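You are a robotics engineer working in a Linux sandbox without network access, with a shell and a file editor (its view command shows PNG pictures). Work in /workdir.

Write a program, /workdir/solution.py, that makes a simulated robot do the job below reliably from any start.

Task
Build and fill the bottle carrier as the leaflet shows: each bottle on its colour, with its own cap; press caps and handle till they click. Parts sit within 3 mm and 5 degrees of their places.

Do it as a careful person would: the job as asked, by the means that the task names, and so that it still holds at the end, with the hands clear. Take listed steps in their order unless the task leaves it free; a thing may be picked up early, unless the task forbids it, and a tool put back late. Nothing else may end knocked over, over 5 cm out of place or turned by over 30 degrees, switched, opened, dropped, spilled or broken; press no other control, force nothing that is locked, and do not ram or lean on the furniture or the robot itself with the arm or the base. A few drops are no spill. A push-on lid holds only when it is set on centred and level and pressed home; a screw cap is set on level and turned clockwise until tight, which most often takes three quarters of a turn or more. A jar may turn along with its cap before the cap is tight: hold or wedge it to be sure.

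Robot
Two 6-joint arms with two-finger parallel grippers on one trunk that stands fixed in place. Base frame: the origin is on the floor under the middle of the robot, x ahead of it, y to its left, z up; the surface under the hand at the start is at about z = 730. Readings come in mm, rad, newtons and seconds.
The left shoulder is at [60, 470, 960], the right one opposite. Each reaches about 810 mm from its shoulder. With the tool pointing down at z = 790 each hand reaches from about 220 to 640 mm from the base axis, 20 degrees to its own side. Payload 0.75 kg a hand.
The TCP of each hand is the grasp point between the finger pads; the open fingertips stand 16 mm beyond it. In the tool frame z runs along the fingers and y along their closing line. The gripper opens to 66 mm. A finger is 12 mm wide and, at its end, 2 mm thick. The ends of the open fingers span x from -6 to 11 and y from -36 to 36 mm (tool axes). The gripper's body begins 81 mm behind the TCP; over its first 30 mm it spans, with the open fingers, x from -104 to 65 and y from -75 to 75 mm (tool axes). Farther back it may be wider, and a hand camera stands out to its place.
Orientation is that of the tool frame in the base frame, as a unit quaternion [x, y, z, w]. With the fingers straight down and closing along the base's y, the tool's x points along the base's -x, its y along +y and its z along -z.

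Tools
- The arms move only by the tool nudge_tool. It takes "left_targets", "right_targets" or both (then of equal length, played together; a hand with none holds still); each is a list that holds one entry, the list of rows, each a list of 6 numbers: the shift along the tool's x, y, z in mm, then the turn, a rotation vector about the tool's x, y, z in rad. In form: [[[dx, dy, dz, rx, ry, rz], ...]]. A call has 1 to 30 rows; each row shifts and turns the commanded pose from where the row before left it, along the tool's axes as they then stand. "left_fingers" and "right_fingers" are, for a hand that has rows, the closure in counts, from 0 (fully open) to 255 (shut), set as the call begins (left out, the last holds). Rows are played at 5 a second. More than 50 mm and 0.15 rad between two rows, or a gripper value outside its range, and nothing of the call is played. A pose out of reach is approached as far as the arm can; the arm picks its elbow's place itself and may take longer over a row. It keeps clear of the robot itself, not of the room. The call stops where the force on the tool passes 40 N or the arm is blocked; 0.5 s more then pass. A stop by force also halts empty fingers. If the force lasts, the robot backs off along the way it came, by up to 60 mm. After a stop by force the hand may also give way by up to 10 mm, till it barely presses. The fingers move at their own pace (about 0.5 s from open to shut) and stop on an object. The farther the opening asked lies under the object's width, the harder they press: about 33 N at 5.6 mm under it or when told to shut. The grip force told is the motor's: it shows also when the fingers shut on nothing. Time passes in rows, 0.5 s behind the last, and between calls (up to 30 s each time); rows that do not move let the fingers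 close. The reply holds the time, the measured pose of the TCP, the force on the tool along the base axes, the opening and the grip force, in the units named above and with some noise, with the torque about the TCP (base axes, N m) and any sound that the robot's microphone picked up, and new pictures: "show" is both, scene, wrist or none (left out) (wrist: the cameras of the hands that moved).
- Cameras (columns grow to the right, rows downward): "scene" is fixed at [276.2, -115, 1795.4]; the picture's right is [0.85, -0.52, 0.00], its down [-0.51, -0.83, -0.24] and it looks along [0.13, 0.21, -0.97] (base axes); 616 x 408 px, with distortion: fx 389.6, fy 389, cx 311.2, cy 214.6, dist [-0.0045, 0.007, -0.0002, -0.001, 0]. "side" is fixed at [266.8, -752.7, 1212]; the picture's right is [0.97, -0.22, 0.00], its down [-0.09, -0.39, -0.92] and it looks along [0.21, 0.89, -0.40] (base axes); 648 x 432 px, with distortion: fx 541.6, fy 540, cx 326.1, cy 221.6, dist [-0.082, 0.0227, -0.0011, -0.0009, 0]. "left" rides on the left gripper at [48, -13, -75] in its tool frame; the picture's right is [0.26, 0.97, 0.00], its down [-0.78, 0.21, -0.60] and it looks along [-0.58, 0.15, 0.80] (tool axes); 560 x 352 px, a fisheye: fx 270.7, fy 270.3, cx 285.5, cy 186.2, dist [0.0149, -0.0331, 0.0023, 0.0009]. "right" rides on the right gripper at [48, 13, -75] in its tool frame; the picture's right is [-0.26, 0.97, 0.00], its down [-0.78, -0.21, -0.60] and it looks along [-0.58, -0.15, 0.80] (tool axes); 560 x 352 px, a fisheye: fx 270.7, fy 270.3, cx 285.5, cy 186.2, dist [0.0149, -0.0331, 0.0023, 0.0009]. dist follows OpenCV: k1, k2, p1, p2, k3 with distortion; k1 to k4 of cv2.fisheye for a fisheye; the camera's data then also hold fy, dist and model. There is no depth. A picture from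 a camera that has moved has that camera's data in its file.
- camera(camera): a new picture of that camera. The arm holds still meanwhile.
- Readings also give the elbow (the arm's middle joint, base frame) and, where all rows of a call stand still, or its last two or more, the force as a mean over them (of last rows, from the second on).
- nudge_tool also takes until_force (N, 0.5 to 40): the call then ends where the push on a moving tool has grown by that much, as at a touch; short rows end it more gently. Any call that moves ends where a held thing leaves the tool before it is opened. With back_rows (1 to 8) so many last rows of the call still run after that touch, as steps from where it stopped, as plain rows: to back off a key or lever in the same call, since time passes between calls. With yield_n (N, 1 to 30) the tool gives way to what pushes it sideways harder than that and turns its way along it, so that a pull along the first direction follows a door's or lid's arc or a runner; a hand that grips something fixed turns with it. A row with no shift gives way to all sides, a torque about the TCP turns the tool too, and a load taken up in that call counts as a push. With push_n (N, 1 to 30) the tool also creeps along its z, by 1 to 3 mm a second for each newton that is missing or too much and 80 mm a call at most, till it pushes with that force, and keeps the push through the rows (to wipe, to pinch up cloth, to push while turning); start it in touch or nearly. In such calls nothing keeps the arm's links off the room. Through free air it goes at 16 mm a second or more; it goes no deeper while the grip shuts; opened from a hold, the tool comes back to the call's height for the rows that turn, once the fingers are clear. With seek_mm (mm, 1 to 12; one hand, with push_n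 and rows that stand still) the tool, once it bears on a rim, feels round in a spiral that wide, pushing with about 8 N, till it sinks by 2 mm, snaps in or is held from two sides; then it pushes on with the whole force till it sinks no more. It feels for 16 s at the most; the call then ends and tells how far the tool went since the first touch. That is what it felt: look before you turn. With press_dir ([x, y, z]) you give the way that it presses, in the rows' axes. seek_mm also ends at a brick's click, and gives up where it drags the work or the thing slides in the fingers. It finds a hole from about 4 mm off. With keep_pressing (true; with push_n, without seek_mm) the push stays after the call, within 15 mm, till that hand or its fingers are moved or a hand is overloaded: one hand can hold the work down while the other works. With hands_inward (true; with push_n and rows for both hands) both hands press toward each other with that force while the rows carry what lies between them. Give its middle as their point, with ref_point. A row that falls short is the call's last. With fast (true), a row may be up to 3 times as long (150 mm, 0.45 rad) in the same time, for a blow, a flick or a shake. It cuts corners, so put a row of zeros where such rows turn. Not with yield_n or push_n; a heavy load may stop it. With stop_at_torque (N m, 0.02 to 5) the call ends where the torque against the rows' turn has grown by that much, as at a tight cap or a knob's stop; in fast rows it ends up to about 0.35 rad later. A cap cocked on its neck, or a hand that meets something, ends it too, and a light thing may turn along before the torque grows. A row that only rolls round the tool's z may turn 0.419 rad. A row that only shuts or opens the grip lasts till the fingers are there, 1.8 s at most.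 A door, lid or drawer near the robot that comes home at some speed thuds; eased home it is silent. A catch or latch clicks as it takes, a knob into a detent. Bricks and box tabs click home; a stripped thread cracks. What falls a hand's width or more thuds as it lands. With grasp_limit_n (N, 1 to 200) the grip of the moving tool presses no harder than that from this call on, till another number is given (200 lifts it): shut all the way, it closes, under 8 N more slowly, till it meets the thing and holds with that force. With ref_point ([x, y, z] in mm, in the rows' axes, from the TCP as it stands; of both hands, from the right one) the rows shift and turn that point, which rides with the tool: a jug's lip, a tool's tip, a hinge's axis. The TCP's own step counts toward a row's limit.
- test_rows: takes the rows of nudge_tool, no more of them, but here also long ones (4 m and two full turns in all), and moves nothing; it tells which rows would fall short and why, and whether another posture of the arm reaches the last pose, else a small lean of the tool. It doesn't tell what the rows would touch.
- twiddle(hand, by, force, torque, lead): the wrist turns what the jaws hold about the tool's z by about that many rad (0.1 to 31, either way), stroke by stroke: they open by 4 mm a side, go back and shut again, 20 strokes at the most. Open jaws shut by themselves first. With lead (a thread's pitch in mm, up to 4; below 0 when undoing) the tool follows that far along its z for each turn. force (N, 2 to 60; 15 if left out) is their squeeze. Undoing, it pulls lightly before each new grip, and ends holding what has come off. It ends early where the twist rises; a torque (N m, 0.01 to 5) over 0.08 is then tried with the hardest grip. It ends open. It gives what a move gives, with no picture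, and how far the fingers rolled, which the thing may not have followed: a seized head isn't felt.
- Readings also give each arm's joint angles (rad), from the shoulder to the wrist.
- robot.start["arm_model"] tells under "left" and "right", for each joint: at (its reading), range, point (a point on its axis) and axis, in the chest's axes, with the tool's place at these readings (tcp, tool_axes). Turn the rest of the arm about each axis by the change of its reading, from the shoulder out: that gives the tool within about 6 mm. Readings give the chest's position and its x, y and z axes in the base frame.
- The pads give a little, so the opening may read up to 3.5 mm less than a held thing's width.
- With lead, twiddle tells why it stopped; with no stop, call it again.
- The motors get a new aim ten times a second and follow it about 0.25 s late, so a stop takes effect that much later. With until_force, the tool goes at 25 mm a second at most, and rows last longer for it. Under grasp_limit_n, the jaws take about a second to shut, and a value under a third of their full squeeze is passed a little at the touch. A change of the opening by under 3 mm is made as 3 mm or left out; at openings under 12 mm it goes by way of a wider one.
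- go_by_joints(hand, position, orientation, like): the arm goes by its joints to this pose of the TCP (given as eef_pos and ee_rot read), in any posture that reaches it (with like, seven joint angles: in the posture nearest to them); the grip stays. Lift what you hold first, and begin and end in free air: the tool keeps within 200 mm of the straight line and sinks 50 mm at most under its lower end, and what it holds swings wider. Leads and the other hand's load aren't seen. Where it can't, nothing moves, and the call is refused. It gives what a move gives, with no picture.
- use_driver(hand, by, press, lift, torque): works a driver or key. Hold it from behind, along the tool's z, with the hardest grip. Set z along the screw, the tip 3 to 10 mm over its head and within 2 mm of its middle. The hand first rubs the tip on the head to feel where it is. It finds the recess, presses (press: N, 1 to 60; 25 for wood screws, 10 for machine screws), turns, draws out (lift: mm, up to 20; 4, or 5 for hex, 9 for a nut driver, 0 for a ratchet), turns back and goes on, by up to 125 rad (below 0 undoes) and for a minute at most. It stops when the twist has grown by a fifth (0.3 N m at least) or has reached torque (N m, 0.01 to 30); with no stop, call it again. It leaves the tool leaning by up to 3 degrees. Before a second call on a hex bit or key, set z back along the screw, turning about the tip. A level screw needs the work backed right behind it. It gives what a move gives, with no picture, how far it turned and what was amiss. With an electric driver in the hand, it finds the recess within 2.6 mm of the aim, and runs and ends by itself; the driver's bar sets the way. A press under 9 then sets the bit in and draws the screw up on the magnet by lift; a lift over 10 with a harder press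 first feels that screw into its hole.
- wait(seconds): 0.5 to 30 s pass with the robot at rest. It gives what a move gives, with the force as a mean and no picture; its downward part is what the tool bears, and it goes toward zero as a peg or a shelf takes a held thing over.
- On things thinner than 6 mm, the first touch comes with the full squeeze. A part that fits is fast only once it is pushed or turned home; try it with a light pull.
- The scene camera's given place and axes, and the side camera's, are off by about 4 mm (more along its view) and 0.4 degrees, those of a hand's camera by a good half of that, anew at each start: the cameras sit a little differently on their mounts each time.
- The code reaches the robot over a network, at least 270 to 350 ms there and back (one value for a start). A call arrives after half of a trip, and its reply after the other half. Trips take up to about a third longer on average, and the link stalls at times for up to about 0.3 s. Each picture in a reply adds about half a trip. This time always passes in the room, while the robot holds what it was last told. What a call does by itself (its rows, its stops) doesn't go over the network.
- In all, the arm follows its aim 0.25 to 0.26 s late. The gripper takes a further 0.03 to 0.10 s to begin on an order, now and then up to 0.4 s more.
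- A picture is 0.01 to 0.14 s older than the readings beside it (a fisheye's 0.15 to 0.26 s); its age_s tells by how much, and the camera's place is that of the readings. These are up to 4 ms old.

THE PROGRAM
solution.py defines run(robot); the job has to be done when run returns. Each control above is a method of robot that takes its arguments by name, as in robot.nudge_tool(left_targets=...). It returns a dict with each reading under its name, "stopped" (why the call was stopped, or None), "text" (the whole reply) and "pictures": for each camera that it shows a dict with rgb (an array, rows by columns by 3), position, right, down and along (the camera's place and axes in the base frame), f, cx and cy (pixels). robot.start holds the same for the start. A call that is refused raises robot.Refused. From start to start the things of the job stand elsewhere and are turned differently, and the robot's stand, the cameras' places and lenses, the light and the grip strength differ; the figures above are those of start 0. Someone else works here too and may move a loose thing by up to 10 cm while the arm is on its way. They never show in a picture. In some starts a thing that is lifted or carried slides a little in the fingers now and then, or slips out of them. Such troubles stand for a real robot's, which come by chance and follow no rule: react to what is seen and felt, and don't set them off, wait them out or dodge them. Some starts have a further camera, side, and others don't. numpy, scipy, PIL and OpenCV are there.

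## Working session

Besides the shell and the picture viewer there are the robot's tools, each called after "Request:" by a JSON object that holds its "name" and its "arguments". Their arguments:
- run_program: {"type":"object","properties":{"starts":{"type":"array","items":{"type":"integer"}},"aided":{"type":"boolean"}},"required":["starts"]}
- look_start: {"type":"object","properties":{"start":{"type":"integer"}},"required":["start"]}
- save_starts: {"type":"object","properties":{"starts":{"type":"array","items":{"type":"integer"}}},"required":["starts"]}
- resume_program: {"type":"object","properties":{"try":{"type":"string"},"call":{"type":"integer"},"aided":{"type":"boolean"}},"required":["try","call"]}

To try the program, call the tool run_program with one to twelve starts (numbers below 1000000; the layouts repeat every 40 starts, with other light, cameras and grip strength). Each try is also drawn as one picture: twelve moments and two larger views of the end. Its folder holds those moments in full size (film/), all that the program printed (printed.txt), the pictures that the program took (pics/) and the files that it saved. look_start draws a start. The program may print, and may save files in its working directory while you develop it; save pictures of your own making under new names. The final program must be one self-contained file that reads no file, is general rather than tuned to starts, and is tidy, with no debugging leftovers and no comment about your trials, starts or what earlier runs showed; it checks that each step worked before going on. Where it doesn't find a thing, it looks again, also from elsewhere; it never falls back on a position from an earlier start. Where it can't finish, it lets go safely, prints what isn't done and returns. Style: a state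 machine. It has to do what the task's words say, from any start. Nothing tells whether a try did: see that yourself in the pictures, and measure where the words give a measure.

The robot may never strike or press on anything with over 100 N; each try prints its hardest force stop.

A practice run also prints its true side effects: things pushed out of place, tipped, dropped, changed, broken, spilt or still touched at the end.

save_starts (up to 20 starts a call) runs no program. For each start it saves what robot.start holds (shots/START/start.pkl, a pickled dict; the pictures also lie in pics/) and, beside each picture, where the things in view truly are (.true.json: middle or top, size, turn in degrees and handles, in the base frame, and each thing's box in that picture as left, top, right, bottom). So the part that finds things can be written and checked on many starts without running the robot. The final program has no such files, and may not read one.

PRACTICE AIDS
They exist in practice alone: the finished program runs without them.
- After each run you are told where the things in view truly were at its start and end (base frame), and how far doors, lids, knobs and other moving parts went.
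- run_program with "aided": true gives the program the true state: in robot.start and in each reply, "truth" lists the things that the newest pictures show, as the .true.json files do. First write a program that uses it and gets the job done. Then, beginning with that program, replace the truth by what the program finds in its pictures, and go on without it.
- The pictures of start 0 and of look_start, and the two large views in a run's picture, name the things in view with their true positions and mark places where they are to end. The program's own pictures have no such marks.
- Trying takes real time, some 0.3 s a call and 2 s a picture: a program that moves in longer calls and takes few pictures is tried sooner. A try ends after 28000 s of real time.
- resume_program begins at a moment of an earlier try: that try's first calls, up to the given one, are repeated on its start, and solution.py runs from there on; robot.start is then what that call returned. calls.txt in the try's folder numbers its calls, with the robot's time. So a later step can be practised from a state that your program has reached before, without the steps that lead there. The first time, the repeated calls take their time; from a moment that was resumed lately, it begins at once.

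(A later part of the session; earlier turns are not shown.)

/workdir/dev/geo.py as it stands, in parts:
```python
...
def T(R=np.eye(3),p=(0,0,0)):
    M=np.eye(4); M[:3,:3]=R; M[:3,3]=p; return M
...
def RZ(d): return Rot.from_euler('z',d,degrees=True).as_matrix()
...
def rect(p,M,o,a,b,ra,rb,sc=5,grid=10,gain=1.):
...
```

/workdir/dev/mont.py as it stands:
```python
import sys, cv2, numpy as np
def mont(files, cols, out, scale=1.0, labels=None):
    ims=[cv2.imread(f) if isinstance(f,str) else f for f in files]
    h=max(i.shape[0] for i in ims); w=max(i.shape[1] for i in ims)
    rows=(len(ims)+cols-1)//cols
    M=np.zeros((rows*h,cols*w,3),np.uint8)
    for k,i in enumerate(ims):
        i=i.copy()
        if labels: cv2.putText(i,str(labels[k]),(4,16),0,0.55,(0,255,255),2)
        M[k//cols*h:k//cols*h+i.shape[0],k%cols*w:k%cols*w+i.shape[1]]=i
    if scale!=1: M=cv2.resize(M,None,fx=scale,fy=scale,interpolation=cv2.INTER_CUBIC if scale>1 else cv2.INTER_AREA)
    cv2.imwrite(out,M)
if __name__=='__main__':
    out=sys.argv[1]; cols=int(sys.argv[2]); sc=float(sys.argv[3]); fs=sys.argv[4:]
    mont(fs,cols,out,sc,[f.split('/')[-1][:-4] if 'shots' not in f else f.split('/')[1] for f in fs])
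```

```bash
mkdir -p /workdir/src; cd /workdir
cat > src/a_geometry.py <<'EOF'
"""Builds and fills the bottle carrier with two arms.

The arms' readings are a few degrees off, so one Kalman filter holds the joint offsets, the camera mounts and the
poses of all things, and every picture refines it by fitting the things' edges. A state machine draws the carrier to
where both arms reach it and then takes the parts through the leaflet's steps, checking each before it goes on.
Lengths are in mm, angles in degrees unless they are joint angles, and poses are 4 x 4 matrices.
"""
from functools import lru_cache
from itertools import product

import cv2
import numpy as np
from scipy.ndimage import minimum_filter
from scipy.spatial import ConvexHull
from scipy.spatial.transform import Rotation

TABLE = 730.0
COLOURS = ("red", "orange", "yellow", "green", "blue", "purple")
HUES = {"red": (0, 10), "orange": (26, 9), "yellow": (54, 10), "green": (138, 28), "blue": (216, 14),
        "purple": (265, 16), "wood": (31, 12)}
inv = np.linalg.inv
norm = np.linalg.norm


# ---------------------------------------------------------------------------------------------------- poses

def shift(x=0.0, y=0.0, z=0.0):
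    pose = np.eye(4)
    pose[:3, 3] = x, y, z
    return pose


def turn(axis, degrees):
    i, j = {"x": (1, 2), "y": (2, 0), "z": (0, 1)}[axis]
    pose = np.eye(4)
    pose[i, i] = pose[j, j] = np.cos(np.radians(degrees))
    pose[j, i] = np.sin(np.radians(degrees))
    pose[i, j] = -pose[j, i]
    return pose


def screw(step):
    """The pose of a shift and a rotation vector."""
    pose = shift(*step[:3])
    pose[:3, :3] = cv2.Rodrigues(np.array(step[3:], float))[0]
    return pose


def unscrew(pose):
    return np.r_[pose[:3, 3], Rotation.from_matrix(pose[:3, :3]).as_rotvec()]


def apply(pose, points):
    return np.asarray(points, float) @ pose[:3, :3].T + pose[:3, 3]


def adjoint(pose):
    """Takes a small motion in the pose's own axes to the same motion in its parent's."""
    out = np.zeros((6, 6))
    out[:3, :3] = out[3:, 3:] = pose[:3, :3]
    out[:3, 3:] = np.cross(pose[:3, 3], pose[:3, :3].T).T
    return out


def unit(vectors):
    return vectors / (norm(vectors, axis=-1, keepdims=True) + 1e-12)


def wrap(degrees):
    return (degrees + 180) % 360 - 180


def heading(vector):
    return np.degrees(np.arctan2(vector[1], vector[0]))


def slant(pose):
    """How far the pose's z axis leans from straight up."""
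    return np.degrees(np.arccos(np.clip(pose[2, 2], -1, 1)))


def gap(a, b):
    """The distance and the angle between two poses."""
    step = unscrew(inv(a) @ b)
    return norm(step[:3]), np.degrees(norm(step[3:]))


def spread(xy=0.0, z=0.0, tilt=0.0, yaw=0.0):
    return np.array([xy, xy, z, *np.radians([tilt, tilt, yaw])])


def pointing(point, yaw, tilt=0.0):
    """The tool at a point with its fingers down, leaning so that they point towards the heading yaw."""
    return shift(*point) @ turn("z", yaw) @ turn("y", 180 - tilt)
EOF
cat > src/b_shapes.py <<'EOF'


# ---------------------------------------------------------------------------------------------------- shapes

def circle(centre, radius, count):
    angles = (np.arange(count) + 0.5) * 2 * np.pi / count
    return np.asarray(centre, float) + radius * np.c_[np.cos(angles), np.sin(angles), 0 * angles]


def along(a, b, step, trim=1.5):
    """Points on a line, as fractions of it."""
    length = norm(np.subtract(b, a))
    count = max(2, round(length / step))
    trim = min(trim / length, 0.25)
    return trim + (np.arange(count)[:, None] + 0.5) / count * (1 - 2 * trim)


class Shape:
    """What a thing shows in a picture (edges, outlines of round parts, colours) and the convex solids it fills."""

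    def __init__(self):
        self.edges = np.zeros((0, 6))
        self.tubes = np.zeros((0, 8))
        self.planes = np.zeros((0, 4))
        self.starts = []
        self.hulls = []
        self.skin = np.zeros((0, 3))
        self.patches = []

    def line(self, a, b, step=5.0):
        run = np.subtract(b, a, dtype=float)
        points = a + along(a, b, step) * run
        self.edges = np.r_[self.edges, np.c_[points, np.tile(unit(run), (len(points), 1))]]

    def loop(self, corners, step=5.0):
        for a, b in zip(corners, np.roll(corners, 1, 0)):
            self.line(a, b, step)

    def ring(self, centre, radius, count=24):
        points = circle(centre, radius, count)
        self.edges = np.r_[self.edges, np.c_[points, np.cross([0, 0, 1], points - centre) / radius]]

    def tube(self, a, b, radius_a, radius_b, step=5.0):
        run = np.subtract(b, a, dtype=float)
        t = along(a, b, step, 0.5)
        rows = np.c_[a + t * run, np.tile(unit(run), (len(t), 1)), radius_a + t * (radius_b - radius_a),
                     0 * t + (radius_b - radius_a) / norm(run)]
        self.tubes = np.r_[self.tubes, rows]

    def solid(self, corners):
        corners = np.asarray(corners, float)
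        hull = ConvexHull(corners)
        self.starts.append(len(self.planes))
        self.planes = np.r_[self.planes, np.unique(hull.equations.round(4), axis=0)]
        self.hulls.append(corners)
        pairs = {tuple(sorted(pair)) for face in hull.simplices for pair in zip(face, np.roll(face, 1))}
        skin = [corners]
        for a, b in corners[np.array(sorted(pairs))]:
            skin.append(np.linspace(a, b, int(norm(b - a) / 14) + 2)[1:-1])
        skin = np.vstack(skin)
        self.skin = np.r_[self.skin, skin[np.unique(np.round(skin / 4), axis=0, return_index=True)[1]]]

    def box(self, low, high):
        self.solid(list(product(*zip(low, high))))

    def barrel(self, x, y, profile):
        self.solid(np.vstack([circle((x, y, z), radius, 12) for z, radius in profile]))

    def patch(self, colour, points, weight):
        """Points that show the colour, or with a negative weight points that should not."""
        self.patches.append((colour, np.asarray(points, float), weight))

    def outline(self, eye):
        """Points on the edges as seen from the eye, and the edges' directions there."""
        centre, axis, radius, slope = self.tubes[:, :3], self.tubes[:, 3:6], self.tubes[:, 6:7], self.tubes[:, 7:]
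        rise = ((eye - centre) * axis).sum(1, keepdims=True)
        toward = eye - centre - rise * axis
        cosine = (radius + slope * rise) / (norm(toward, axis=1, keepdims=True) + 1e-9)
        seen = abs(cosine[:, 0]) < 0.9
        sideways = np.cross(axis, unit(toward)) * np.sqrt(np.maximum(1 - cosine ** 2, 0))
        points, directions = [self.edges[:, :3]], [self.edges[:, 3:]]
        for side in (-1, 1):
            outward = cosine * unit(toward) + side * sideways
            points.append((centre + radius * outward)[seen])
            directions.append(unit(axis + slope * outward)[seen])
        return np.vstack(points), np.vstack(directions)

    def hides(self, eye, points, margin):
        """Which points lie behind the solids, grown by the margin."""
        at_eye = self.planes[:, :3] @ eye + self.planes[:, 3] - margin
        change = (points - eye) @ self.planes[:, :3].T + 1e-9
        crossing = -at_eye / change
        enter = np.maximum.reduceat(np.where(change < 0, crossing, 0), self.starts, axis=1)
        leave = np.minimum.reduceat(np.where(change > 0, crossing, 1), self.starts, axis=1)
        return ((enter < np.minimum(leave, 1)) & (enter > 0)).any(1)

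    def distance(self, points):
        """A lower bound of each point's distance from the solids."""
        heights = points @ self.planes[:, :3].T + self.planes[:, 3]
        return np.maximum.reduceat(heights, self.starts, axis=-1).min(-1)


def rectangle(x, y, z):
    return np.array([(x[0], y[0], z), (x[1], y[0], z), (x[1], y[1], z), (x[0], y[1], z)], float)


def field(x, y, z, count):
    return [(a, b, z) for a in np.linspace(*x, count[0]) for b in np.linspace(*y, count[1])]


FLOOR, WALL_TOP, WALL_X, WALL_Y, WALL = 7.2, 49.7, 94.0, 64.0, 7.6
DOTS = {colour: (64.0 * (i % 3 - 1), 33.0 if i < 3 else -33.0) for i, colour in enumerate(COLOURS)}
SOCKET_X = 110.5


def carrier_shape():
    """The origin is under the middle of the dots, x is the long way and the plate's holder is at -y."""
    shape = Shape()
    x, y = WALL_X + WALL, WALL_Y + WALL
    for z in (FLOOR, WALL_TOP):
        shape.loop(rectangle((-WALL_X, WALL_X), (-WALL_Y, WALL_Y), z), 6)
    for z in (0, WALL_TOP):
        shape.loop(rectangle((-x, x), (-y, y), z), 6)
    for corner in rectangle((-x, x), (-y, y), 0):
        shape.line(corner, corner + [0, 0, WALL_TOP])
    for colour, dot in DOTS.items():
        shape.ring((*dot, FLOOR), 16.9)
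        shape.patch(colour, circle((*dot, FLOOR), 9, 5), 1 / 6)
        shape.patch(colour, circle((*dot, FLOOR), 25, 6), -1 / 9)
    shape.patch("wood", field((-32, 32), (-33, 33), FLOOR, (2, 3)), 0.2)
    shape.box((-x, -y, 0), (x, y, FLOOR))
    shape.box((-28, -81, 7), (28, -y, 37))
    for side in (-1, 1):
        shape.box((-x, side * WALL_Y, 0), (x, side * y, WALL_TOP))
        shape.box((side * WALL_X, -y, 0), (side * x, y, WALL_TOP))
        shape.ring((side * SOCKET_X, 0, 50), 9, 16)
        shape.barrel(side * SOCKET_X, 0, [(15, 9), (50, 9)])
    return shape


def board_shape(length, thickness, height):
    """The origin is the middle of the lower edge."""
    shape = Shape()
    x, y = (-length / 2, length / 2), (-thickness / 2, thickness / 2)
    for z in (0, height):
        shape.loop(rectangle(x, y, z), 4)
    for corner in rectangle(x, y, 0):
        shape.line(corner, corner + [0, 0, height], 3)
    shape.box((x[0], y[0], 0), (x[1], y[1], height))
    return shape


BOTTLE = ((0, 25.0), (72, 25.0), (84, 21.5), (93, 15.0), (106, 15.0))
BOTTLE_TOP = BOTTLE[-1][0]


def bottle_shape(colour):
    shape = Shape()
    for (low, low_radius), (high, high_radius) in zip(BOTTLE, BOTTLE[1:]):
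        shape.tube((0, 0, low), (0, 0, high), low_radius, high_radius, 4)
    shape.ring((0, 0, 0), BOTTLE[0][1], 32)
    shape.ring((0, 0, BOTTLE_TOP), BOTTLE[-1][1])
    shape.ring((0, 0, BOTTLE_TOP), 12.5)
    shape.barrel(0, 0, BOTTLE[:-1])
    shape.barrel(0, 0, BOTTLE[-2:])
    inside = [circle((0, 0, z), radius, 6) for z, radius in ((20, 18), (50, 18), (78, 18), (102, 11))]
    shape.patch(colour, np.vstack(inside), 1)
    shape.patch(colour, np.r_[circle((0, 0, 115), 45, 8), circle((0, 0, -5), 45, 8)], -1)
    return shape


CAP_RADIUS, CAP_TOP = 17.5, 16.0


def cap_shape(colour):
    shape = Shape()
    shape.ring((0, 0, CAP_TOP), CAP_RADIUS, 32)
    shape.ring((0, 0, 0), CAP_RADIUS, 32)
    shape.tube((0, 0, 0), (0, 0, CAP_TOP), CAP_RADIUS, CAP_RADIUS, 3)
    shape.barrel(0, 0, [(0, CAP_RADIUS), (CAP_TOP, CAP_RADIUS)])
    shape.patch(colour, np.r_[circle((0, 0, CAP_TOP), 13, 8), circle((0, 0, 4), 13, 8)], 1)
    shape.patch(colour, circle((0, 0, 8), 30, 12), -1)
    return shape


TRAY_X, TRAY_Y = (-137.0, 137.0), (-135.0, 85.0)


def tray_shape():
    """The origin is under the middle of the long divider."""
    shape = Shape()
    shape.box((TRAY_X[0], TRAY_Y[0], 0), (TRAY_X[1], TRAY_Y[1], 5))
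    return shape


@lru_cache(maxsize=None)
def gripper_shape(width):
    """The hand in the tool frame, with the finger edges that its own camera sees."""
    shape = Shape()
    for side in (-1, 1):
        def finger(x, y, z):
            return x, side * (width / 2 + y), z
        shape.line(finger(-2.6, 0.15, 15), finger(-19.6, 4.95, -31), 3)
        shape.line(finger(7.8, 3.75, 15), finger(14, 17.25, -16), 3)
        shape.line(finger(-1.6, 0.15, 16.9), finger(6.8, 0.15, 16.9), 1.5)
        shape.tube(finger(19.25, 17, -48.15), finger(19.25, 25, -48.15), 7.4, 7.4, 2)
        sections = ((16.9, -2, 7.4, 0, 2.5), (-33, -20.4, 17.3, 5.2, 24.5), (-72, -30, 17, 7, 27))
        shape.solid([finger(x, y, z) for z, x0, x1, y0, y1 in sections for x in (x0, x1) for y in (y0, y1)])
        shape.solid([finger(19.25 + u, y, -48.15 + v) for u, v, _ in circle((0, 0, 0), 7.4, 8) for y in (6, 27)])
    shape.box((-22, -76, -97), (22, 76, -72))
    shape.box((-118, -26, -136), (-40, 26, -92))
    shape.box((-40, -35, -215), (35, 35, -97))
    shape.box((22, -24, -90), (63, 24, -68))
    return shape
EOF
cat > src/c_belief.py <<'EOF'


# ---------------------------------------------------------------------------------------------------- belief

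class Body:
    """A rigid thing, placed relative to its parent. It owns six entries of the belief."""

    def __init__(self, belief, name, shape=None, parent=None, local=None, doubt=None):
        self.belief, self.name, self.shape, self.parent = belief, name, shape, parent
        self.local = local
        self.span = belief.add(self, spread() if doubt is None else doubt)

    @property
    def known(self):
        return self.local is not None

    def pose(self):
        return self.parent.pose() @ self.local if self.parent else self.local

    def motions(self):
        """The small motion of the body in the base frame for each entry of the belief."""
        out = self.parent.motions() if self.parent else np.zeros((6, len(self.belief.cov)))
        out[:, self.span] += adjoint(self.pose())
        return out

    def corrected(self, step):
        return self.local @ screw(step)

    def loosen(self, doubt, about=(0, 0, 0)):
        """Allows that the body has moved a little, turning about a point of its own."""
        lever = adjoint(shift(*about)) * doubt
        self.belief.cov[self.span, self.span] += lever @ lever.T

    def reset(self, parent, local, doubt):
        """Forgets what was known of the body's place."""
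        self.parent, self.local = parent, local
        self.belief.cov[self.span] = self.belief.cov[:, self.span] = 0
        self.loosen(doubt)

    def attach(self, parent):
        """Leaves the body where it is, to move with another parent from now on."""
        pose, motions = self.pose(), self.motions()
        self.parent, self.local = parent, inv(parent.pose()) @ pose if parent else pose
        change = np.eye(len(self.belief.cov))
        change[self.span] = adjoint(inv(pose)) @ (motions - parent.motions() if parent else motions)
        self.belief.cov = change @ self.belief.cov @ change.T


class View:
    """A picture, made ready for finding edges and colours in it."""

    def __init__(self, picture, camera):
        self.lens, self.camera = picture, camera
        rgb = picture["rgb"].astype(np.float32)
        self.image = cv2.GaussianBlur(rgb * (190 / np.percentile(rgb.max(2), 85)), (0, 0), 0.6)
        self.hsv = cv2.cvtColor(self.image, cv2.COLOR_RGB2HSV)
        dx, dy = cv2.Sobel(self.image, -1, 1, 0) / 8, cv2.Sobel(self.image, -1, 0, 1) / 8
        xx, xy, yy = (dx * dx).sum(2), (dx * dy).sum(2), (dy * dy).sum(2)
        self.grain = np.dstack([xx - yy, 2 * xy]) / (xx + yy + 60)[..., None]
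        self.maps = {}

    def project(self, points):
        """Pixels of points given in the camera's own axes."""
        x, y, z = np.moveaxis(points, -1, 0)
        k = self.lens["dist"]
        if self.lens["model"] == "fisheye":
            radius = np.hypot(x, y) + 1e-9
            angle = np.minimum(np.arctan2(radius, z), 1.45)
            scale = angle * np.polyval([*k[3::-1], 1], angle ** 2) / radius
            u, v = x * scale, y * scale
        else:
            x, y = np.clip([x, y] / np.maximum(z, 1), -1.5, 1.5)
            square = x * x + y * y
            scale = np.polyval([k[4], k[1], k[0], 1], square)
            u = x * scale + 2 * k[2] * x * y + k[3] * (square + 2 * x * x)
            v = y * scale + 2 * k[3] * x * y + k[2] * (square + 2 * y * y)
        return np.stack([self.lens["f"] * u + self.lens["cx"], self.lens["fy"] * v + self.lens["cy"]], -1)

    def pixels(self, points):
        return self.project(apply(inv(self.camera.pose()), points))

    def slopes(self, points):
        """How the points' pixels move with a small motion in the base frame: n x 2 x 6."""
        moved = self.pixels(points[:, None] + np.r_[np.zeros((1, 3)), 0.05 * np.eye(3)])
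        slope = (moved[:, 1:] - moved[:, :1]).swapaxes(1, 2) / 0.05
        return np.concatenate([slope, np.cross(points[:, None], slope)], 2)

    def inside(self, pixels):
        height, width = self.image.shape[:2]
        framed = ((pixels > 3) & (pixels < [width - 4, height - 4])).all(-1)
        if self.lens["model"] == "fisheye":
            framed &= norm(pixels - [self.lens["cx"], self.lens["cy"]], axis=-1) < self.lens["f"]
        return framed

    def colour(self, name):
        """The saturation of the pixels that have this hue."""
        if name not in self.maps:
            hue, width = HUES[name]
            match = np.exp(-0.5 * (wrap(self.hsv[..., 0] - hue) / width) ** 2)
            self.maps[name] = match * self.hsv[..., 1] * np.clip(self.hsv[..., 2] / 25 - 1, 0, 1)
        return self.maps[name]

    def directions(self, blur):
        """Edges as vectors of twice their normal's angle, smeared so wide."""
        if blur not in self.maps:
            self.maps[blur] = cv2.GaussianBlur(self.grain, (0, 0), blur) * np.hypot(1, blur / 1.5)
        return self.maps[blur]

    def nearest_edges(self, pixels, normals, reach):
        """For each pixel the offset along its normal of the best edge within reach, and that edge's strength."""
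        offsets = np.arange(-reach - 1, reach + 1.01, 0.5)
        across = pixels[:, None] + offsets[:, None] * normals[:, None]
        tangents = normals[:, None, ::-1] * [1, -1]
        profile = sum(sample(self.image, across + side * tangents, cv2.INTER_CUBIC) for side in (-1.5, 0, 1.5)) / 3
        strength = norm(profile[:, 2:] - profile[:, :-2], axis=2)
        before, here, after = strength[:, :-2], strength[:, 1:-1], strength[:, 2:]
        offsets = offsets[2:-2]
        merit = np.where((here >= before) & (here > after), np.sqrt(here) * np.exp(-(offsets / reach) ** 2), 0)
        best = np.arange(len(pixels)), merit.argmax(1)
        fraction = 0.25 * (before - after)[best] / np.minimum((before - 2 * here + after)[best], -1e-6)
        return offsets[best[1]] + np.clip(fraction, -0.5, 0.5), np.where(merit[best] > 0, here[best], 0)


def sample(image, pixels, method=cv2.INTER_LINEAR):
    return cv2.remap(image, pixels.astype(np.float32), None, method)


class Sighting:
    """The edges and colour patches of one body that one view should show."""

    def __init__(self, view, body):
        self.view, self.body = view, body
        pose, eye = body.pose(), view.camera.pose()[:3, 3]
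        points, directions = body.shape.outline(apply(inv(pose), eye))
        shown = body.belief.visible(view, apply(pose, points), body)
        pixels = view.pixels(apply(pose, points))
        tangents = view.pixels(apply(pose, points + directions)) - pixels
        shown &= norm(tangents, axis=1) > 0.3 * view.lens["f"] / norm(apply(pose, points) - eye, axis=1)
        self.points, self.normals = points[shown], unit(tangents[shown])[:, ::-1] * [1, -1]
        self.patches = []
        for colour, points, weight in body.shape.patches:
            shown = body.belief.visible(view, apply(pose, points), body, solid=False)
            if shown.any():
                self.patches.append((colour, points[shown], weight / len(points)))

    def motions(self):
        return self.body.motions() - self.view.camera.motions()

    def pixels(self, points, motions=None):
        """Where the points show, also after each of some small motions."""
        points = apply(self.body.pose(), points)
        pixels = self.view.pixels(points)
        if motions is None:
            return pixels
        return pixels + (motions @ self.view.slopes(points).reshape(-1, 6).T).reshape(len(motions), -1, 2)

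    def merit(self, motions, blur):
        """How well the picture agrees with the body after each of the small motions."""
        x, y = self.normals.T
        found = sample(self.view.directions(blur), self.pixels(self.points, motions))
        total = (found * np.c_[x * x - y * y, 2 * x * y]).sum(2).mean(1)
        for colour, points, weight in self.patches:
            total += weight * sample(self.view.colour(colour), self.pixels(points, motions)).sum(1)
        return total

    def hue(self):
        """The mean colour match of the patches that should show a colour."""
        found = [sample(self.view.colour(colour), self.pixels(points)[None])[0]
                 for colour, points, weight in self.patches if weight > 0]
        return np.concatenate(found).mean() if found else 1.0


class Belief:
    """All bodies and the joint covariance of the errors in their poses."""

    def __init__(self):
        self.bodies = []
        self.cov = np.zeros((0, 0))
        self.random = np.random.default_rng(0)

    def add(self, body, doubt):
        span = slice(len(self.cov), len(self.cov) + 6)
        self.bodies.append(body)
        self.cov = np.pad(self.cov, (0, 6))
        self.cov[span, span] = np.diag(np.square(doubt))
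        return span

    def solids(self, skip=()):
        return [body for body in self.bodies if body.shape and body.known and body not in skip]

    def visible(self, view, points, owner, solid=True):
        """Which points of a body the view shows, clear of the outlines of other bodies."""
        shown = view.inside(view.pixels(points))
        eye = view.camera.pose()[:3, 3]
        for body in self.solids(() if solid else (owner,)):
            if shown.any():
                back = inv(body.pose())
                margin = -0.4 if body is owner else 1.2
                shown[shown] = ~body.shape.hides(apply(back, eye), apply(back, points[shown]), margin)
        return shown

    def save(self):
        return self.cov.copy(), [(body.parent, body.local) for body in self.bodies]

    def restore(self, saved):
        self.cov = saved[0].copy()
        for body, (parent, local) in zip(self.bodies, saved[1]):
            body.parent, body.local = parent, local

    def correct(self, step):
        for body in self.bodies:
            if body.known:
                body.local = body.corrected(step[body.span])

    def likeliest(self, sightings):
        """Draws errors from the belief and narrows them down to the one that best explains the pictures."""
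        motions = np.vstack([sighting.motions() for sighting in sightings])
        scale = np.tile([1, 1, 1, 200, 200, 200], len(sightings))[:, None]
        variances, axes = np.linalg.eigh((scale * motions) @ self.cov @ (scale * motions).T)
        keep = variances > 1e-3
        basis = self.cov @ (scale * motions).T @ axes[:, keep] / np.sqrt(variances[keep])
        draws = self.random.standard_normal((1500, keep.sum()))
        shares = np.sqrt([len(sighting.points) for sighting in sightings])
        for _ in range(7):
            moves = np.split(draws @ (motions @ basis).T, len(sightings), 1)
            width = max(np.median(norm(s.pixels(s.points[::5], m[:50]).std(0), axis=1))
                        for s, m in zip(sightings, moves))
            blur = 6.0 if width > 16 else 3.5 if width > 7 else 2.0 if width > 3 else 1.0
            merit = np.average([s.merit(m, blur) for s, m in zip(sightings, moves)], 0, shares)
            elite = draws[np.argsort(0.004 * (draws ** 2).sum(1) - merit)[:25]]
            if width < 1.5:
                break
            noise = self.random.standard_normal((500, len(elite))) @ (elite - elite.mean(0)) / len(elite) ** 0.5
            draws = np.r_[elite, elite[self.random.integers(10, size=500)] + 0.6 * noise]
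        return basis @ elite[:5].mean(0)

    def observe(self, body, views, least=0.45):
        """Fits the body to the pictures. Returns the share of its edges that matched; a poor fit changes nothing."""
        def sight():
            return [s for s in (Sighting(view, body) for view in views) if len(s.points) >= 12]

        saved, sightings = self.save(), sight()
        if not sightings:
            return None
        total = self.likeliest(sightings)
        self.correct(total)
        for reach in (4.0, 3.0, 2.0, 1.5):
            if reach > 2:
                sightings = sight() or sightings
            matches = []
            for s in sightings:
                pixels = s.pixels(s.points)
                offsets, strength = s.view.nearest_edges(pixels, s.normals, reach)
                matches.append((pixels + offsets[:, None] * s.normals, np.clip(strength / 8 - 0.3, 0, 1)))
            for _ in range(2):
                information, pull, hits = 0, 0, []
                for s, (targets, trust) in zip(sightings, matches):
                    points = apply(body.pose(), s.points)
                    misses = ((targets - s.view.pixels(points)) * s.normals).sum(1)
                    rows = (s.view.slopes(points) * s.normals[..., None]).sum(1)
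                    noise = 0.4 ** 2 + 0.25 ** 2 * (rows[:, :3] ** 2).sum(1)
                    weights = trust / (1 + (3 * misses / reach) ** 2) / noise * min(1, 40 / len(points))
                    rows = rows @ s.motions()
                    information = information + rows.T * weights @ rows
                    pull = pull + rows.T @ (weights * misses)
                    hits.append((abs(misses) < 0.9) & (trust > 0.15))
                cov = np.linalg.solve(np.eye(len(total)) + self.cov @ information, self.cov)
                step = cov @ (pull + information @ total) - total
                self.correct(step)
                total += step
        self.cov = (cov + cov.T) / 2
        quality = np.concatenate(hits).mean() * min(1, max(s.hue() for s in sightings) / 0.25)
        if quality < least:
            self.restore(saved)
        return quality
EOF
cat > src/d_arm.py <<'EOF'


# ---------------------------------------------------------------------------------------------------- arms

UPPER_ARM, FOREARM, HAND = np.array([59.5, 0, 300.0]), 300.0, 199.8


class Linkage(Body):
    """The joints of one arm. What the belief holds of it are the offsets of its readings."""

    def __init__(self, belief, side):
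        super().__init__(belief, "linkage", local=np.zeros(6), doubt=np.radians([1, 0.5, 0.5, 3, 2.5, 3.5]))
        self.shoulder = np.array([60.0, 470.0 * side, 960.0])
        self.angles = np.zeros(6)

    def chain(self, angles):
        """The frames of the six joints and the tool."""
        offsets = self.shoulder, (0, 0, 0), UPPER_ARM, (0, 0, FOREARM), (0, 0, 0), (0, 0, 0)
        frames = [np.eye(4)]
        for offset, axis, angle in zip(offsets, "zyyzyz", np.degrees(angles)):
            frames.append(frames[-1] @ shift(*offset) @ turn(axis, angle))
        return frames[1:] + [frames[-1] @ shift(z=HAND)]

    def solve(self, pose):
        """The joint angles for a pose of the tool, or None where it is too far."""
        wrist = apply(pose, (0, 0, -HAND)) - self.shoulder
        upper, crook = norm(UPPER_ARM), np.arctan2(UPPER_ARM[0], UPPER_ARM[2])
        cosine = (wrist @ wrist - upper ** 2 - FOREARM ** 2) / (2 * upper * FOREARM)
        if cosine > 0.99:
            return None
        bend, waist = np.arccos(cosine), np.arctan2(wrist[1], wrist[0])
        lift = (np.arctan2(norm(wrist[:2]), wrist[2]) - crook
                - np.arctan2(FOREARM * np.sin(bend), upper + FOREARM * np.cos(bend)))
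        rest = turn("y", -np.degrees(lift + bend + crook)) @ turn("z", -np.degrees(waist)) @ pose
        return np.array([waist, lift, bend + crook, np.arctan2(rest[1, 2], rest[0, 2]),
                         np.arccos(np.clip(rest[2, 2], -1, 1)), np.arctan2(rest[2, 1], -rest[2, 0])])

    def axes(self):
        """The small motion in the base frame for a turn of each joint."""
        frames = self.chain(self.angles + self.local)
        return np.array([adjoint(frame)[:, k] for frame, k in zip(frames, (5, 4, 4, 5, 4, 5))]).T

    def pose(self):
        return self.chain(self.angles + self.local)[-1]

    def motions(self):
        out = np.zeros((6, len(self.belief.cov)))
        out[:, self.span] = self.axes()
        return out

    def corrected(self, step):
        return self.local + step


def camera_pose(picture):
    pose = shift(*picture["position"])
    pose[:3, :3] = Rotation.from_matrix(np.c_[picture["right"], picture["down"], picture["along"]]).as_matrix()
    return pose


class Arm:
    """One arm with its hand and camera. All its poses are true ones, as far as the belief knows."""

    PLAY = spread(0.4, 0.5, 0.13, 0.1)

    def __init__(self, robot, belief, name):
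        self.robot, self.belief, self.name = robot, belief, name
        self.side = 1 if name == "left" else -1
        self.linkage = Linkage(belief, self.side)
        self.hand = Body(belief, name + " hand", None, self.linkage, np.eye(4), self.PLAY)
        picture = robot.start["pictures"][name]
        mount = inv(self.reading(robot.start)) @ camera_pose(picture)
        self.camera = Body(belief, name, None, self.hand, mount, spread(1.4, 2.8, 0.3, 0.3))
        self.linkage.angles = self.linkage.solve(self.reading(robot.start))
        self.read(robot.start)

    def reading(self, reply):
        pose = shift(*reply[self.name + "_eef_pos"])
        pose[:3, :3] = Rotation.from_quat(reply[self.name + "_ee_rot"]).as_matrix()
        return pose

    def read(self, reply):
        """Takes in new readings. What the offsets leave unexplained changes as the arm moves."""
        before, angles = self.linkage.pose(), self.linkage.solve(self.reading(reply))
        self.linkage.angles = angles
        distance, angle = gap(before, self.linkage.pose())
        kept = np.exp(-distance / 150 - angle / 25)
        self.hand.local = screw(kept * unscrew(self.hand.local))
        self.belief.cov[self.hand.span] *= kept
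        self.belief.cov[:, self.hand.span] *= kept
        self.hand.loosen(self.PLAY * np.sqrt(1 - kept ** 2))
        self.width = reply[self.name + "_grip_width"]
        self.hand.shape = gripper_shape(round(self.width, 1))

    def pose(self):
        return self.hand.pose()
EOF
cat > dev/lib.py <<'EOF'
import glob, pickle, json, sys, os
sys.path.insert(0,'/workdir/dev')
exec(compile(''.join(open(f).read() for f in sorted(glob.glob('/workdir/src/*.py'))),'/workdir/dev/_all.py','exec'))
open('/workdir/dev/_all.py','w').write(''.join(open(f).read() for f in sorted(glob.glob('/workdir/src/*.py'))))
from mont import mont
np.set_printoptions(suppress=True,precision=2,linewidth=200)
def draw(view,bodies,sc=2,crop=None):
    im=cv2.resize(np.clip(view.image,0,255).astype(np.uint8)[...,::-1],None,fx=sc,fy=sc,interpolation=cv2.INTER_CUBIC)
    for b in bodies:
        if not(b.known and b.shape): continue
        s=Sighting(view,b)
        if len(s.points):
            for u in (s.pixels(s.points)+.5)*sc-.5: cv2.circle(im,tuple(np.round(u*16).astype(int)),13,(255,255,0),-1,cv2.LINE_AA,4)
    if crop: im=im[int(crop[1]*sc):int(crop[3]*sc),int(crop[0]*sc):int(crop[2]*sc)]
    return im
def desc(M): return np.r_[M[:3,3],heading(M[:3,0]),slant(M)].round(1)
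EOF
cat > dev/t1.py <<'EOF'
from lib import *
import time
L=pickle.load(open('runs/004_start0/log.pkl','rb'))
class Rb: start=L[0][2]
B=Belief(); arms={h:Arm(Rb,B,h) for h in('left','right')}
car=Body(B,'carrier',carrier_shape(),None,shift(532.5,112,730)@turn('z',-91),spread(1,.1,.05,.5))
things=[car]
for n,xy,sz in(('long',(0,0),(186,5,60)),('s1',(-45,-55),(126,5,60)),('s2',(-45,-110),(126,5,60)),('plate',(78,-85),(50,4,58))):
    things.append(Body(B,n,board_shape(*sz),None,shift(578,-170,736)@turn('z',-88)@shift(*xy),spread(1,.3,1,.5)))
for c,xy in zip(COLOURS,[(575,375),(652,451),(575,299),(652,299),(575,451),(652,375)]): things.append(Body(B,c+' bottle',bottle_shape(c),None,shift(*xy,736),spread(1,.2,.1)))
for c,xy in zip(COLOURS,[(513,287,736),(319,287,730),(513,427,736),(465,463,736),(507,345,736)]): things.append(Body(B,c+' cap',cap_shape(c),None,shift(*xy),spread(1,.2,.1)))
out=[];keep={}
for i,(n,k,r,c) in enumerate(L):
    if 'left_eef_pos' in r:
        for a in arms.values(): a.read(r)
    for h,p in r.get('pictures',{}).items():
        if h not in arms: continue
        t=time.time(); v=View(p,arms[h].camera); s=''
        for b in ([arms[h].hand] if i==0 else [])+things:
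            q=B.observe(b,[v])
            if q is not None: s+=f' {b.name[:3]}{b.name.split()[-1][0]}:{q:.2f}'
        print(i,h,round(time.time()-t,1),s,np.degrees(arms[h].linkage.local))
        keep[i,h]=(p,arms[h].camera.pose())
        if (i,h) in((0,'left'),(18,'left'),(19,'left'),(31,'right')): out.append(draw(v,things+[arms[h].hand],1.6))
for b in things: print(b.name,desc(b.pose()))
pickle.dump((keep,{b.name:b.pose() for b in things}),open('dev/t1.pkl','wb'))
mont(out,2,'view/a.png')
EOF
cd /workdir; PYTHONPATH=dev python dev/t1.py
```

```text
Traceback (most recent call last):
  File "/workdir/dev/t1.py", line 1, in <module>
    from lib import *
  File "/workdir/dev/lib.py", line 3, in <module>
    exec(compile(''.join(open(f).read() for f in sorted(glob.glob('/workdir/src/*.py'))),'/workdir/dev/_all.py','exec'))
    ~~~~^^^^^^^^^^^^^^^^^^^^^^^^^^^^^^^^^^^^^^^^^^^^^^^^^^^^^^^^^^^^^^^^^^^^^^^^^^^^^^^^^^^^^^^^^^^^^^^^^^^^^^^^^^^^^^^^
  File "/workdir/dev/_all.py", line 11, in <module>
    s=Sighting(view,b)
    ^^
ModuleNotFoundError: No module named 'cv2'
```

View /workdir/view/a.png

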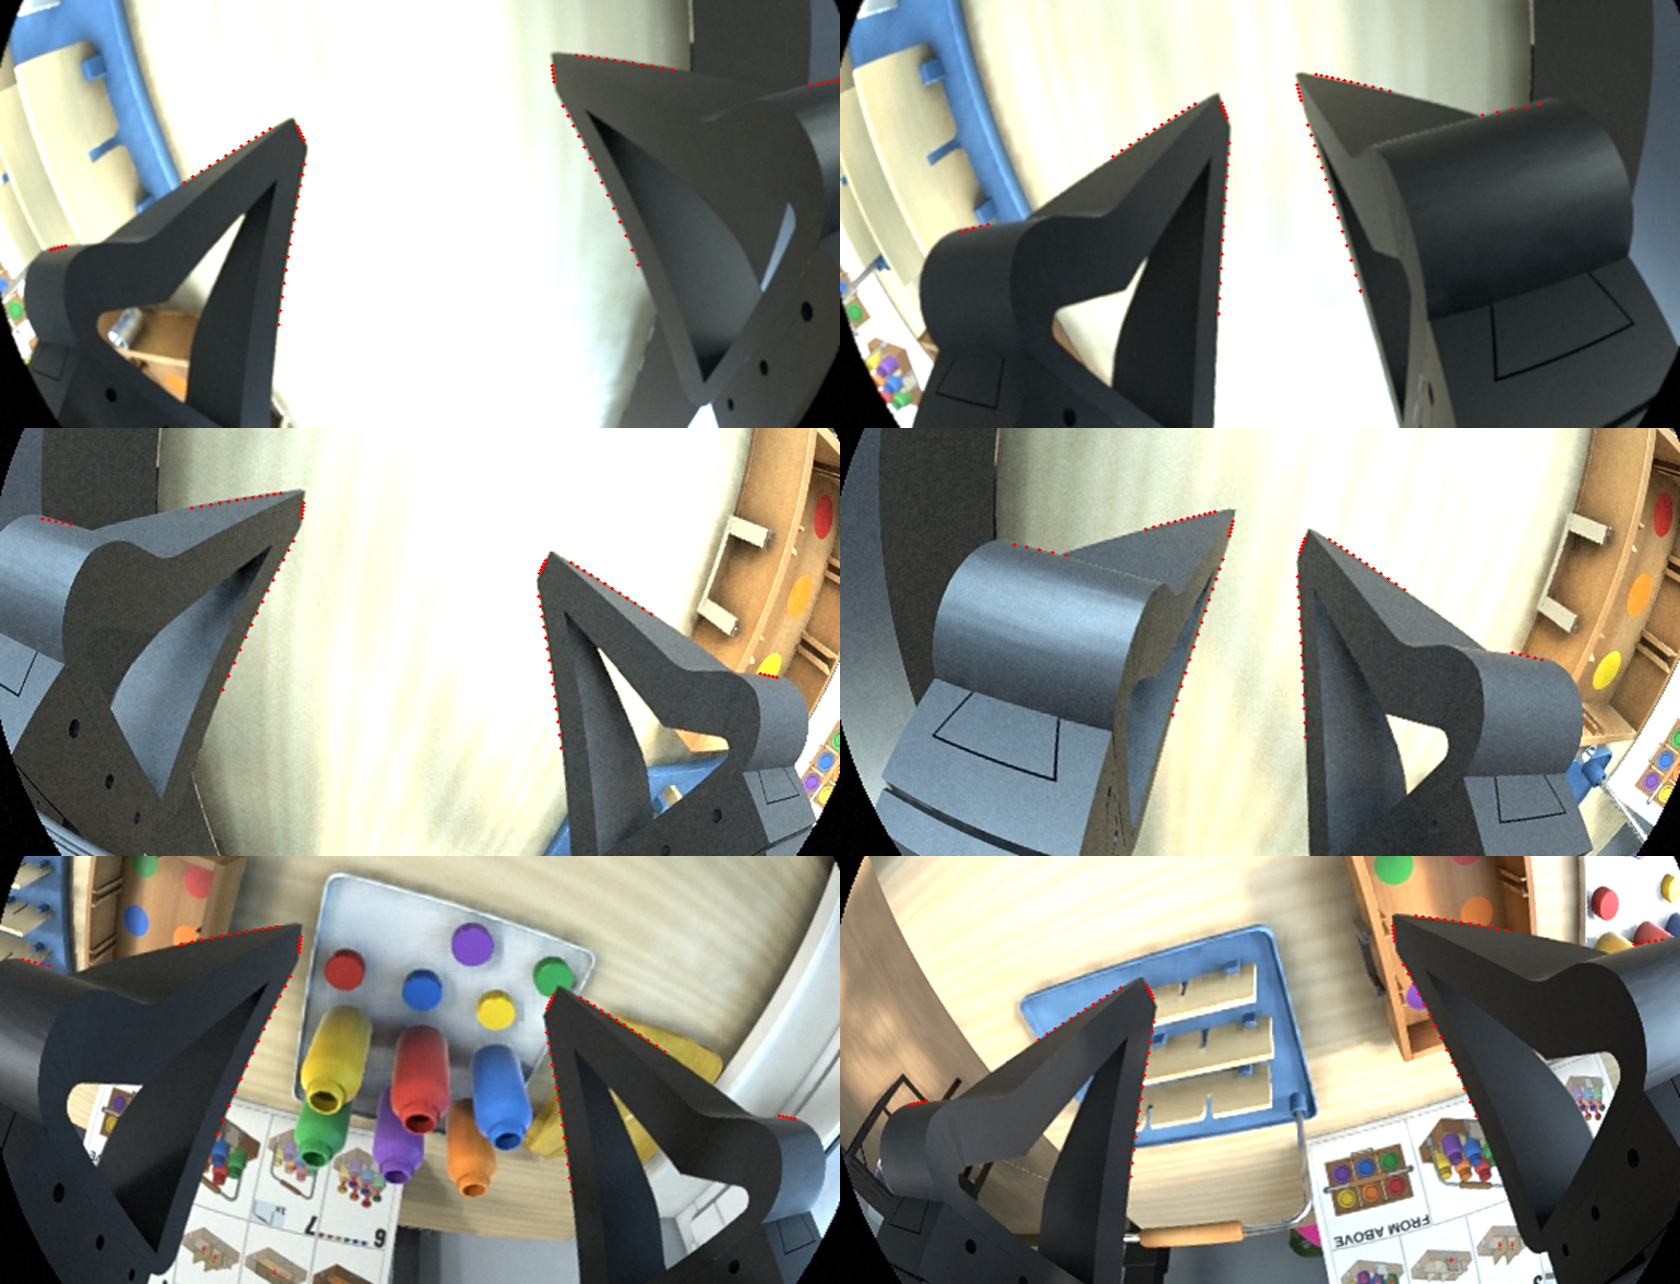

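```bash
cd /workdir; python dev/t1.py
```

```text
0 right 0.4  righ:0.97 carc:0.87 lonl:0.70 s1s:0.97 s2s:0.93 plap:0.71 orac:0.88 [-0.11 -0.43  0.34 -0.92 -0.24 -4.6 ]
0 left 0.5  lefh:0.97 carc:0.93 s1s:0.75 redb:0.72 orab:0.65 yelb:0.76 greb:0.71 blub:0.64 purb:0.57 redc:0.75 yelc:0.62 grec:0.73 bluc:0.83 [-0.78  0.63 -0.78  2.56  1.24  2.49]
5 left 0.5  carc:0.89 s1s:0.88 s2s:0.87 plap:0.89 redb:0.73 orab:0.60 yelb:0.72 greb:0.68 blub:0.76 purb:0.60 [-0.98  0.77 -0.91  2.9   1.32  2.29]
6 left 0.1  greb:0.55 purb:0.71 [-0.89  0.75 -0.92  2.78  1.35  2.48]
7 left 0.1  orab:0.67 greb:0.58 purb:0.55 [-0.83  0.62 -0.72  2.79  1.14  2.46]
8 left 0.0  [-0.83  0.62 -0.72  2.79  1.14  2.46]
9 left 0.4  carc:0.92 s2s:0.98 redb:0.74 orab:1.00 yelb:0.69 greb:0.60 purb:0.62 redc:0.58 bluc:0.74 [-0.79  0.61 -0.73  2.72  1.08  2.54]
10 left 0.3  carc:0.92 s2s:0.87 yelb:0.69 greb:0.66 purb:0.88 redc:0.47 [-0.82  0.58 -0.71  2.74  1.07  2.5 ]
11 left 0.3  carc:0.92 s2s:0.92 redb:1.00 blub:0.75 redc:0.71 yelc:0.83 grec:0.83 bluc:0.71 [-0.84  0.6  -0.8   2.75  1.2   2.54]
12 left 0.3  carc:0.79 blub:0.80 redc:0.71 yelc:0.93 bluc:0.78 [-0.85  0.58 -0.76  2.74  1.11  2.54]
13 left 0.3  carc:0.92 lonl:0.87 s1s:0.99 s2s:0.87 plap:0.83 [-0.87  0.57 -0.76  2.75  1.1   2.47]
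14 left 0.2  carc:0.89 lonl:0.90 s1s:1.00 s2s:0.82 plap:1.00 [-0.89  0.56 -0.76  2.78  1.12  2.43]
15 left 0.2  carc:0.84 lonl:0.87 s1s:0.96 s2s:0.84 plap:0.97 [-0.91  0.6  -0.81  2.85  1.16  2.35]
16 left 0.4  carc:0.91 redb:0.78 yelb:0.83 greb:0.58 blub:0.67 redc:0.68 yelc:0.73 grec:0.84 bluc:0.76 [-0.89  0.63 -0.86  2.81  1.17  2.42]
17 left 0.4  carc:0.83 redb:0.65 yelb:0.52 greb:0.58 blub:0.55 purb:0.56 redc:0.71 yelc:0.73 grec:0.73 bluc:0.53 [-0.89  0.65 -0.88  2.8   1.2   2.43]
18 left 0.3  carc:0.17 redb:0.56 yelb:0.55 greb:0.53 purb:0.84 redc:0.67 yelc:0.56 grec:0.63 bluc:0.49 [-0.9   0.63 -0.85  2.82  1.18  2.43]
19 left 0.3  carc:0.17 redb:0.76 yelb:0.80 redc:0.70 orac:0.48 yelc:0.72 bluc:0.66 [-0.9   0.62 -0.83  2.82  1.18  2.44]
22 left 0.2  carc:0.92 lonl:0.90 s1s:0.84 s2s:0.86 plap:0.53 [-0.91  0.63 -0.85  2.85  1.23  2.38]
26 left 0.2  carc:0.93 lonl:0.90 s1s:0.91 s2s:0.86 plap:0.72 [-0.91  0.64 -0.86  2.84  1.24  2.38]
30 right 0.2  carc:0.93 lonl:0.93 s1s:0.92 s2s:0.91 plap:0.76 [ 0.74 -0.31  0.33 -1.53 -0.28 -3.73]
31 right 0.2  carc:0.08 lonl:0.89 s1s:0.91 s2s:0.92 plap:0.66 [ 0.8  -0.25  0.23 -1.58 -0.21 -3.66]
32 right 0.1  lonl:0.95 s1s:0.62 s2s:0.81 plap:0.90 [ 0.79 -0.21  0.16 -1.55 -0.15 -3.68]
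34 right 0.6  carc:0.28 lonl:0.91 s1s:0.87 s2s:0.82 plap:0.78 redb:0.06 orab:0.71 yelb:0.62 greb:0.52 blub:0.59 purb:0.24 orac:0.40 yelc:0.28 grec:0.37 bluc:0.16 [ 0.7  -0.16  0.13 -1.59 -0.18 -3.84]
35 right 0.2  lonl:0.92 s1s:0.89 s2s:0.75 plap:0.91 greb:0.64 purb:0.50 [ 0.65 -0.12  0.09 -1.58 -0.16 -3.92]
carrier [531.3 112.  729.8 -91.2   0. ]
long [ 578.6 -169.6  736.2  -87.9    0.5]
s1 [ 522.  -126.4  736.3  -87.8    0.4]
s2 [ 466.8 -128.5  736.3  -87.9    0.3]
plate [ 495.6 -250.4  736.5  -88.5    0.4]
red bottle [575.4 375.7 736.5  -0.    0. ]
orange bottle [652.7 452.3 736.2   0.    0.1]
yellow bottle [575.4 299.1 736.3   0.    0.1]
green bottle [652.8 299.2 736.    0.    0.1]
blue bottle [575.1 452.2 736.4  -0.    0.1]
purple bottle [652.6 375.6 736.   -0.    0. ]
red cap [512.4 287.  736.   -0.    0.1]
orange cap [318.8 286.6 729.9   0.    0. ]
yellow cap [512.6 427.6 735.5   0.    0.1]
green cap [464.3 463.5 735.7   0.    0. ]
blue cap [506.4 344.8 735.8  -0.    0.1]
```

View /workdir/view/a.png

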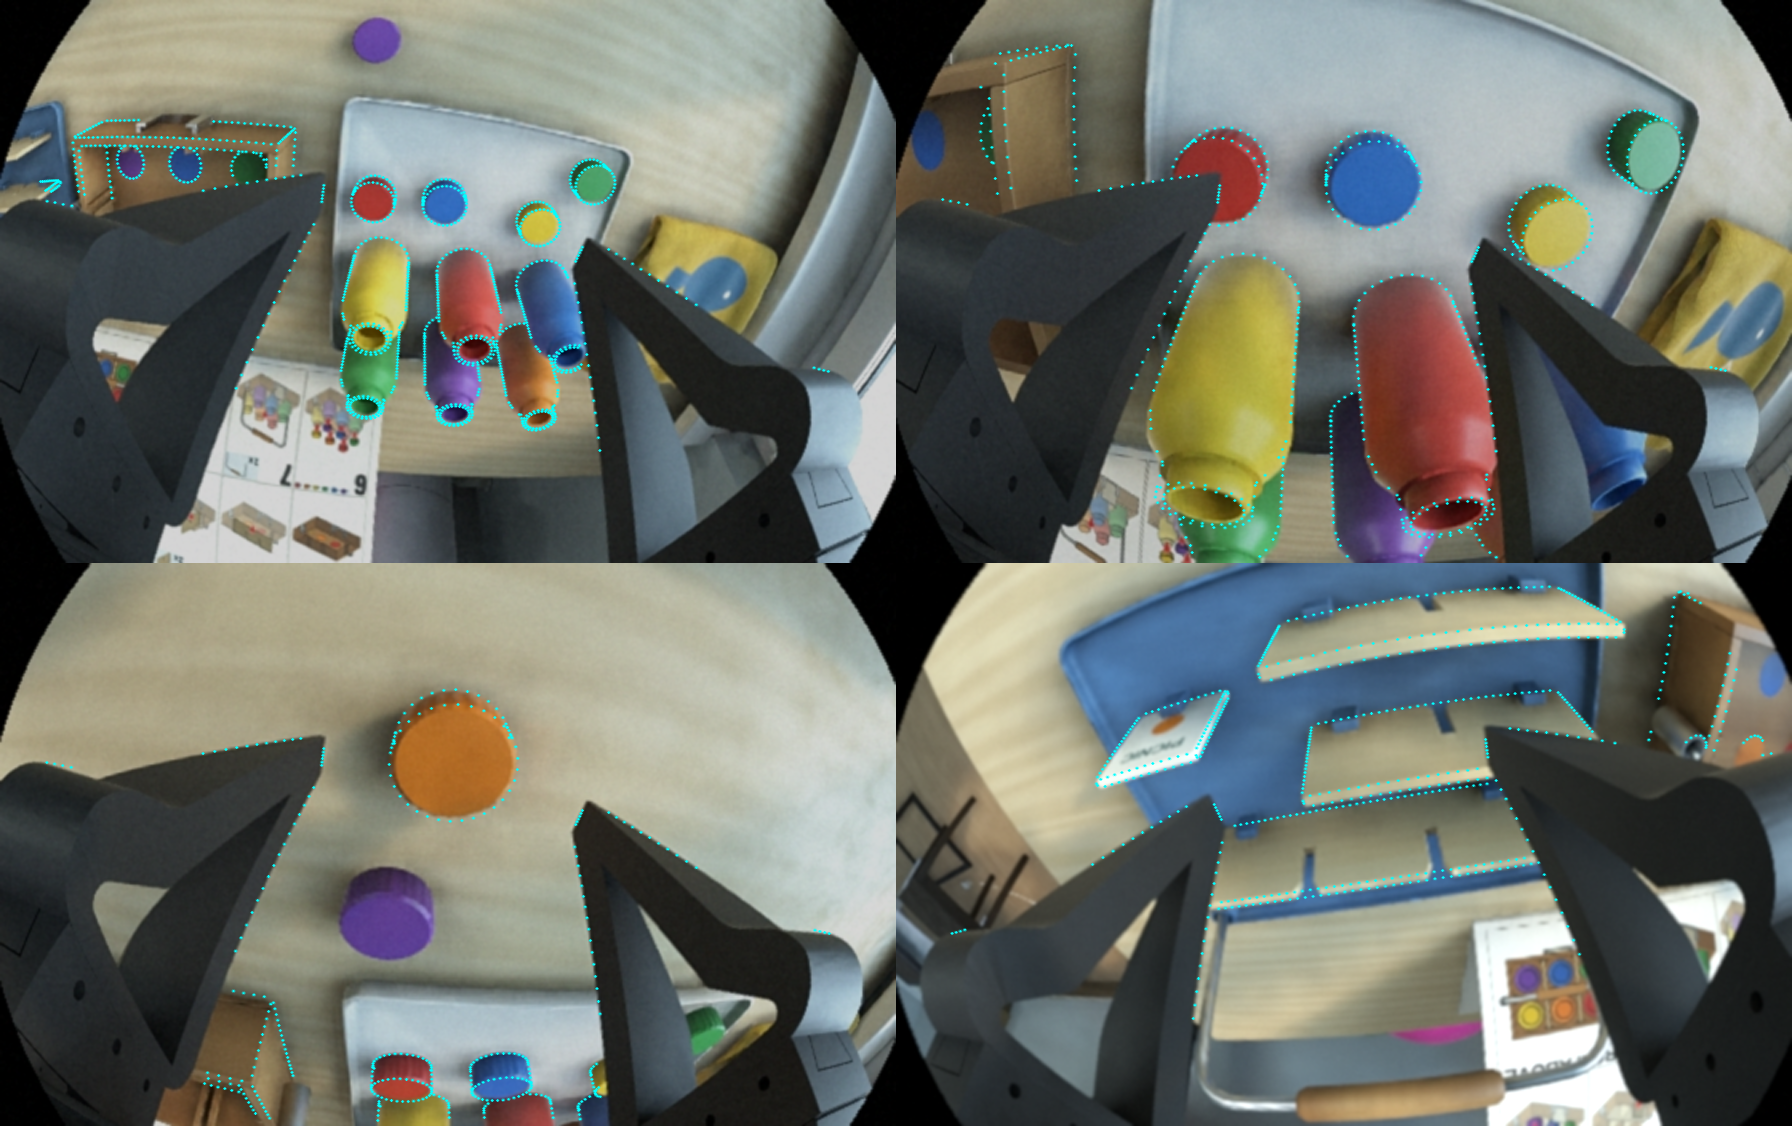

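```bash
cd /workdir; cat > dev/t2.py <<'EOF'
from geo import *
from mont import mont
keep,poses=pickle.load(open('dev/t1.pkl','rb'))
out=[]
for k,n in(((18,'left'),'yellow bottle'),((18,'left'),'red bottle'),((17,'left'),'blue bottle'),((17,'left'),'green bottle')):
    p,C=keep[k]; M=inv(poses[n])@C; e=M[:3,3]*[1,1,0]; e/=np.linalg.norm(e); a=np.cross([0,0,1],e)
    out.append(rect(p,M,[0,0,0],a,[0,0,1],(-35,35),(-20,135),6,10,1.2))
mont(out,4,'view/b.png')
out=[]
W=T(RZ(-88),[578,-170,730])
p,C=keep[31,'right']; M=inv(W)@C
out.append(rect(p,M,[0,-2.5,0],[1,0,0],[0,0,1],(-140,140),(-5,75),6,10,1.2))
out.append(rect(p,M,[0,-57.5,0],[1,0,0],[0,0,1],(-140,140),(-5,75),6,10,1.2))
p,C=keep[32,'right']; M=inv(W)@C
out.append(rect(p,M,[0,-57.5,0],[1,0,0],[0,0,1],(-140,140),(-5,75),6,10,1.2))
mont(out,1,'view/c.png')
EOF
python dev/t2.py
```

```text
(no output)
```

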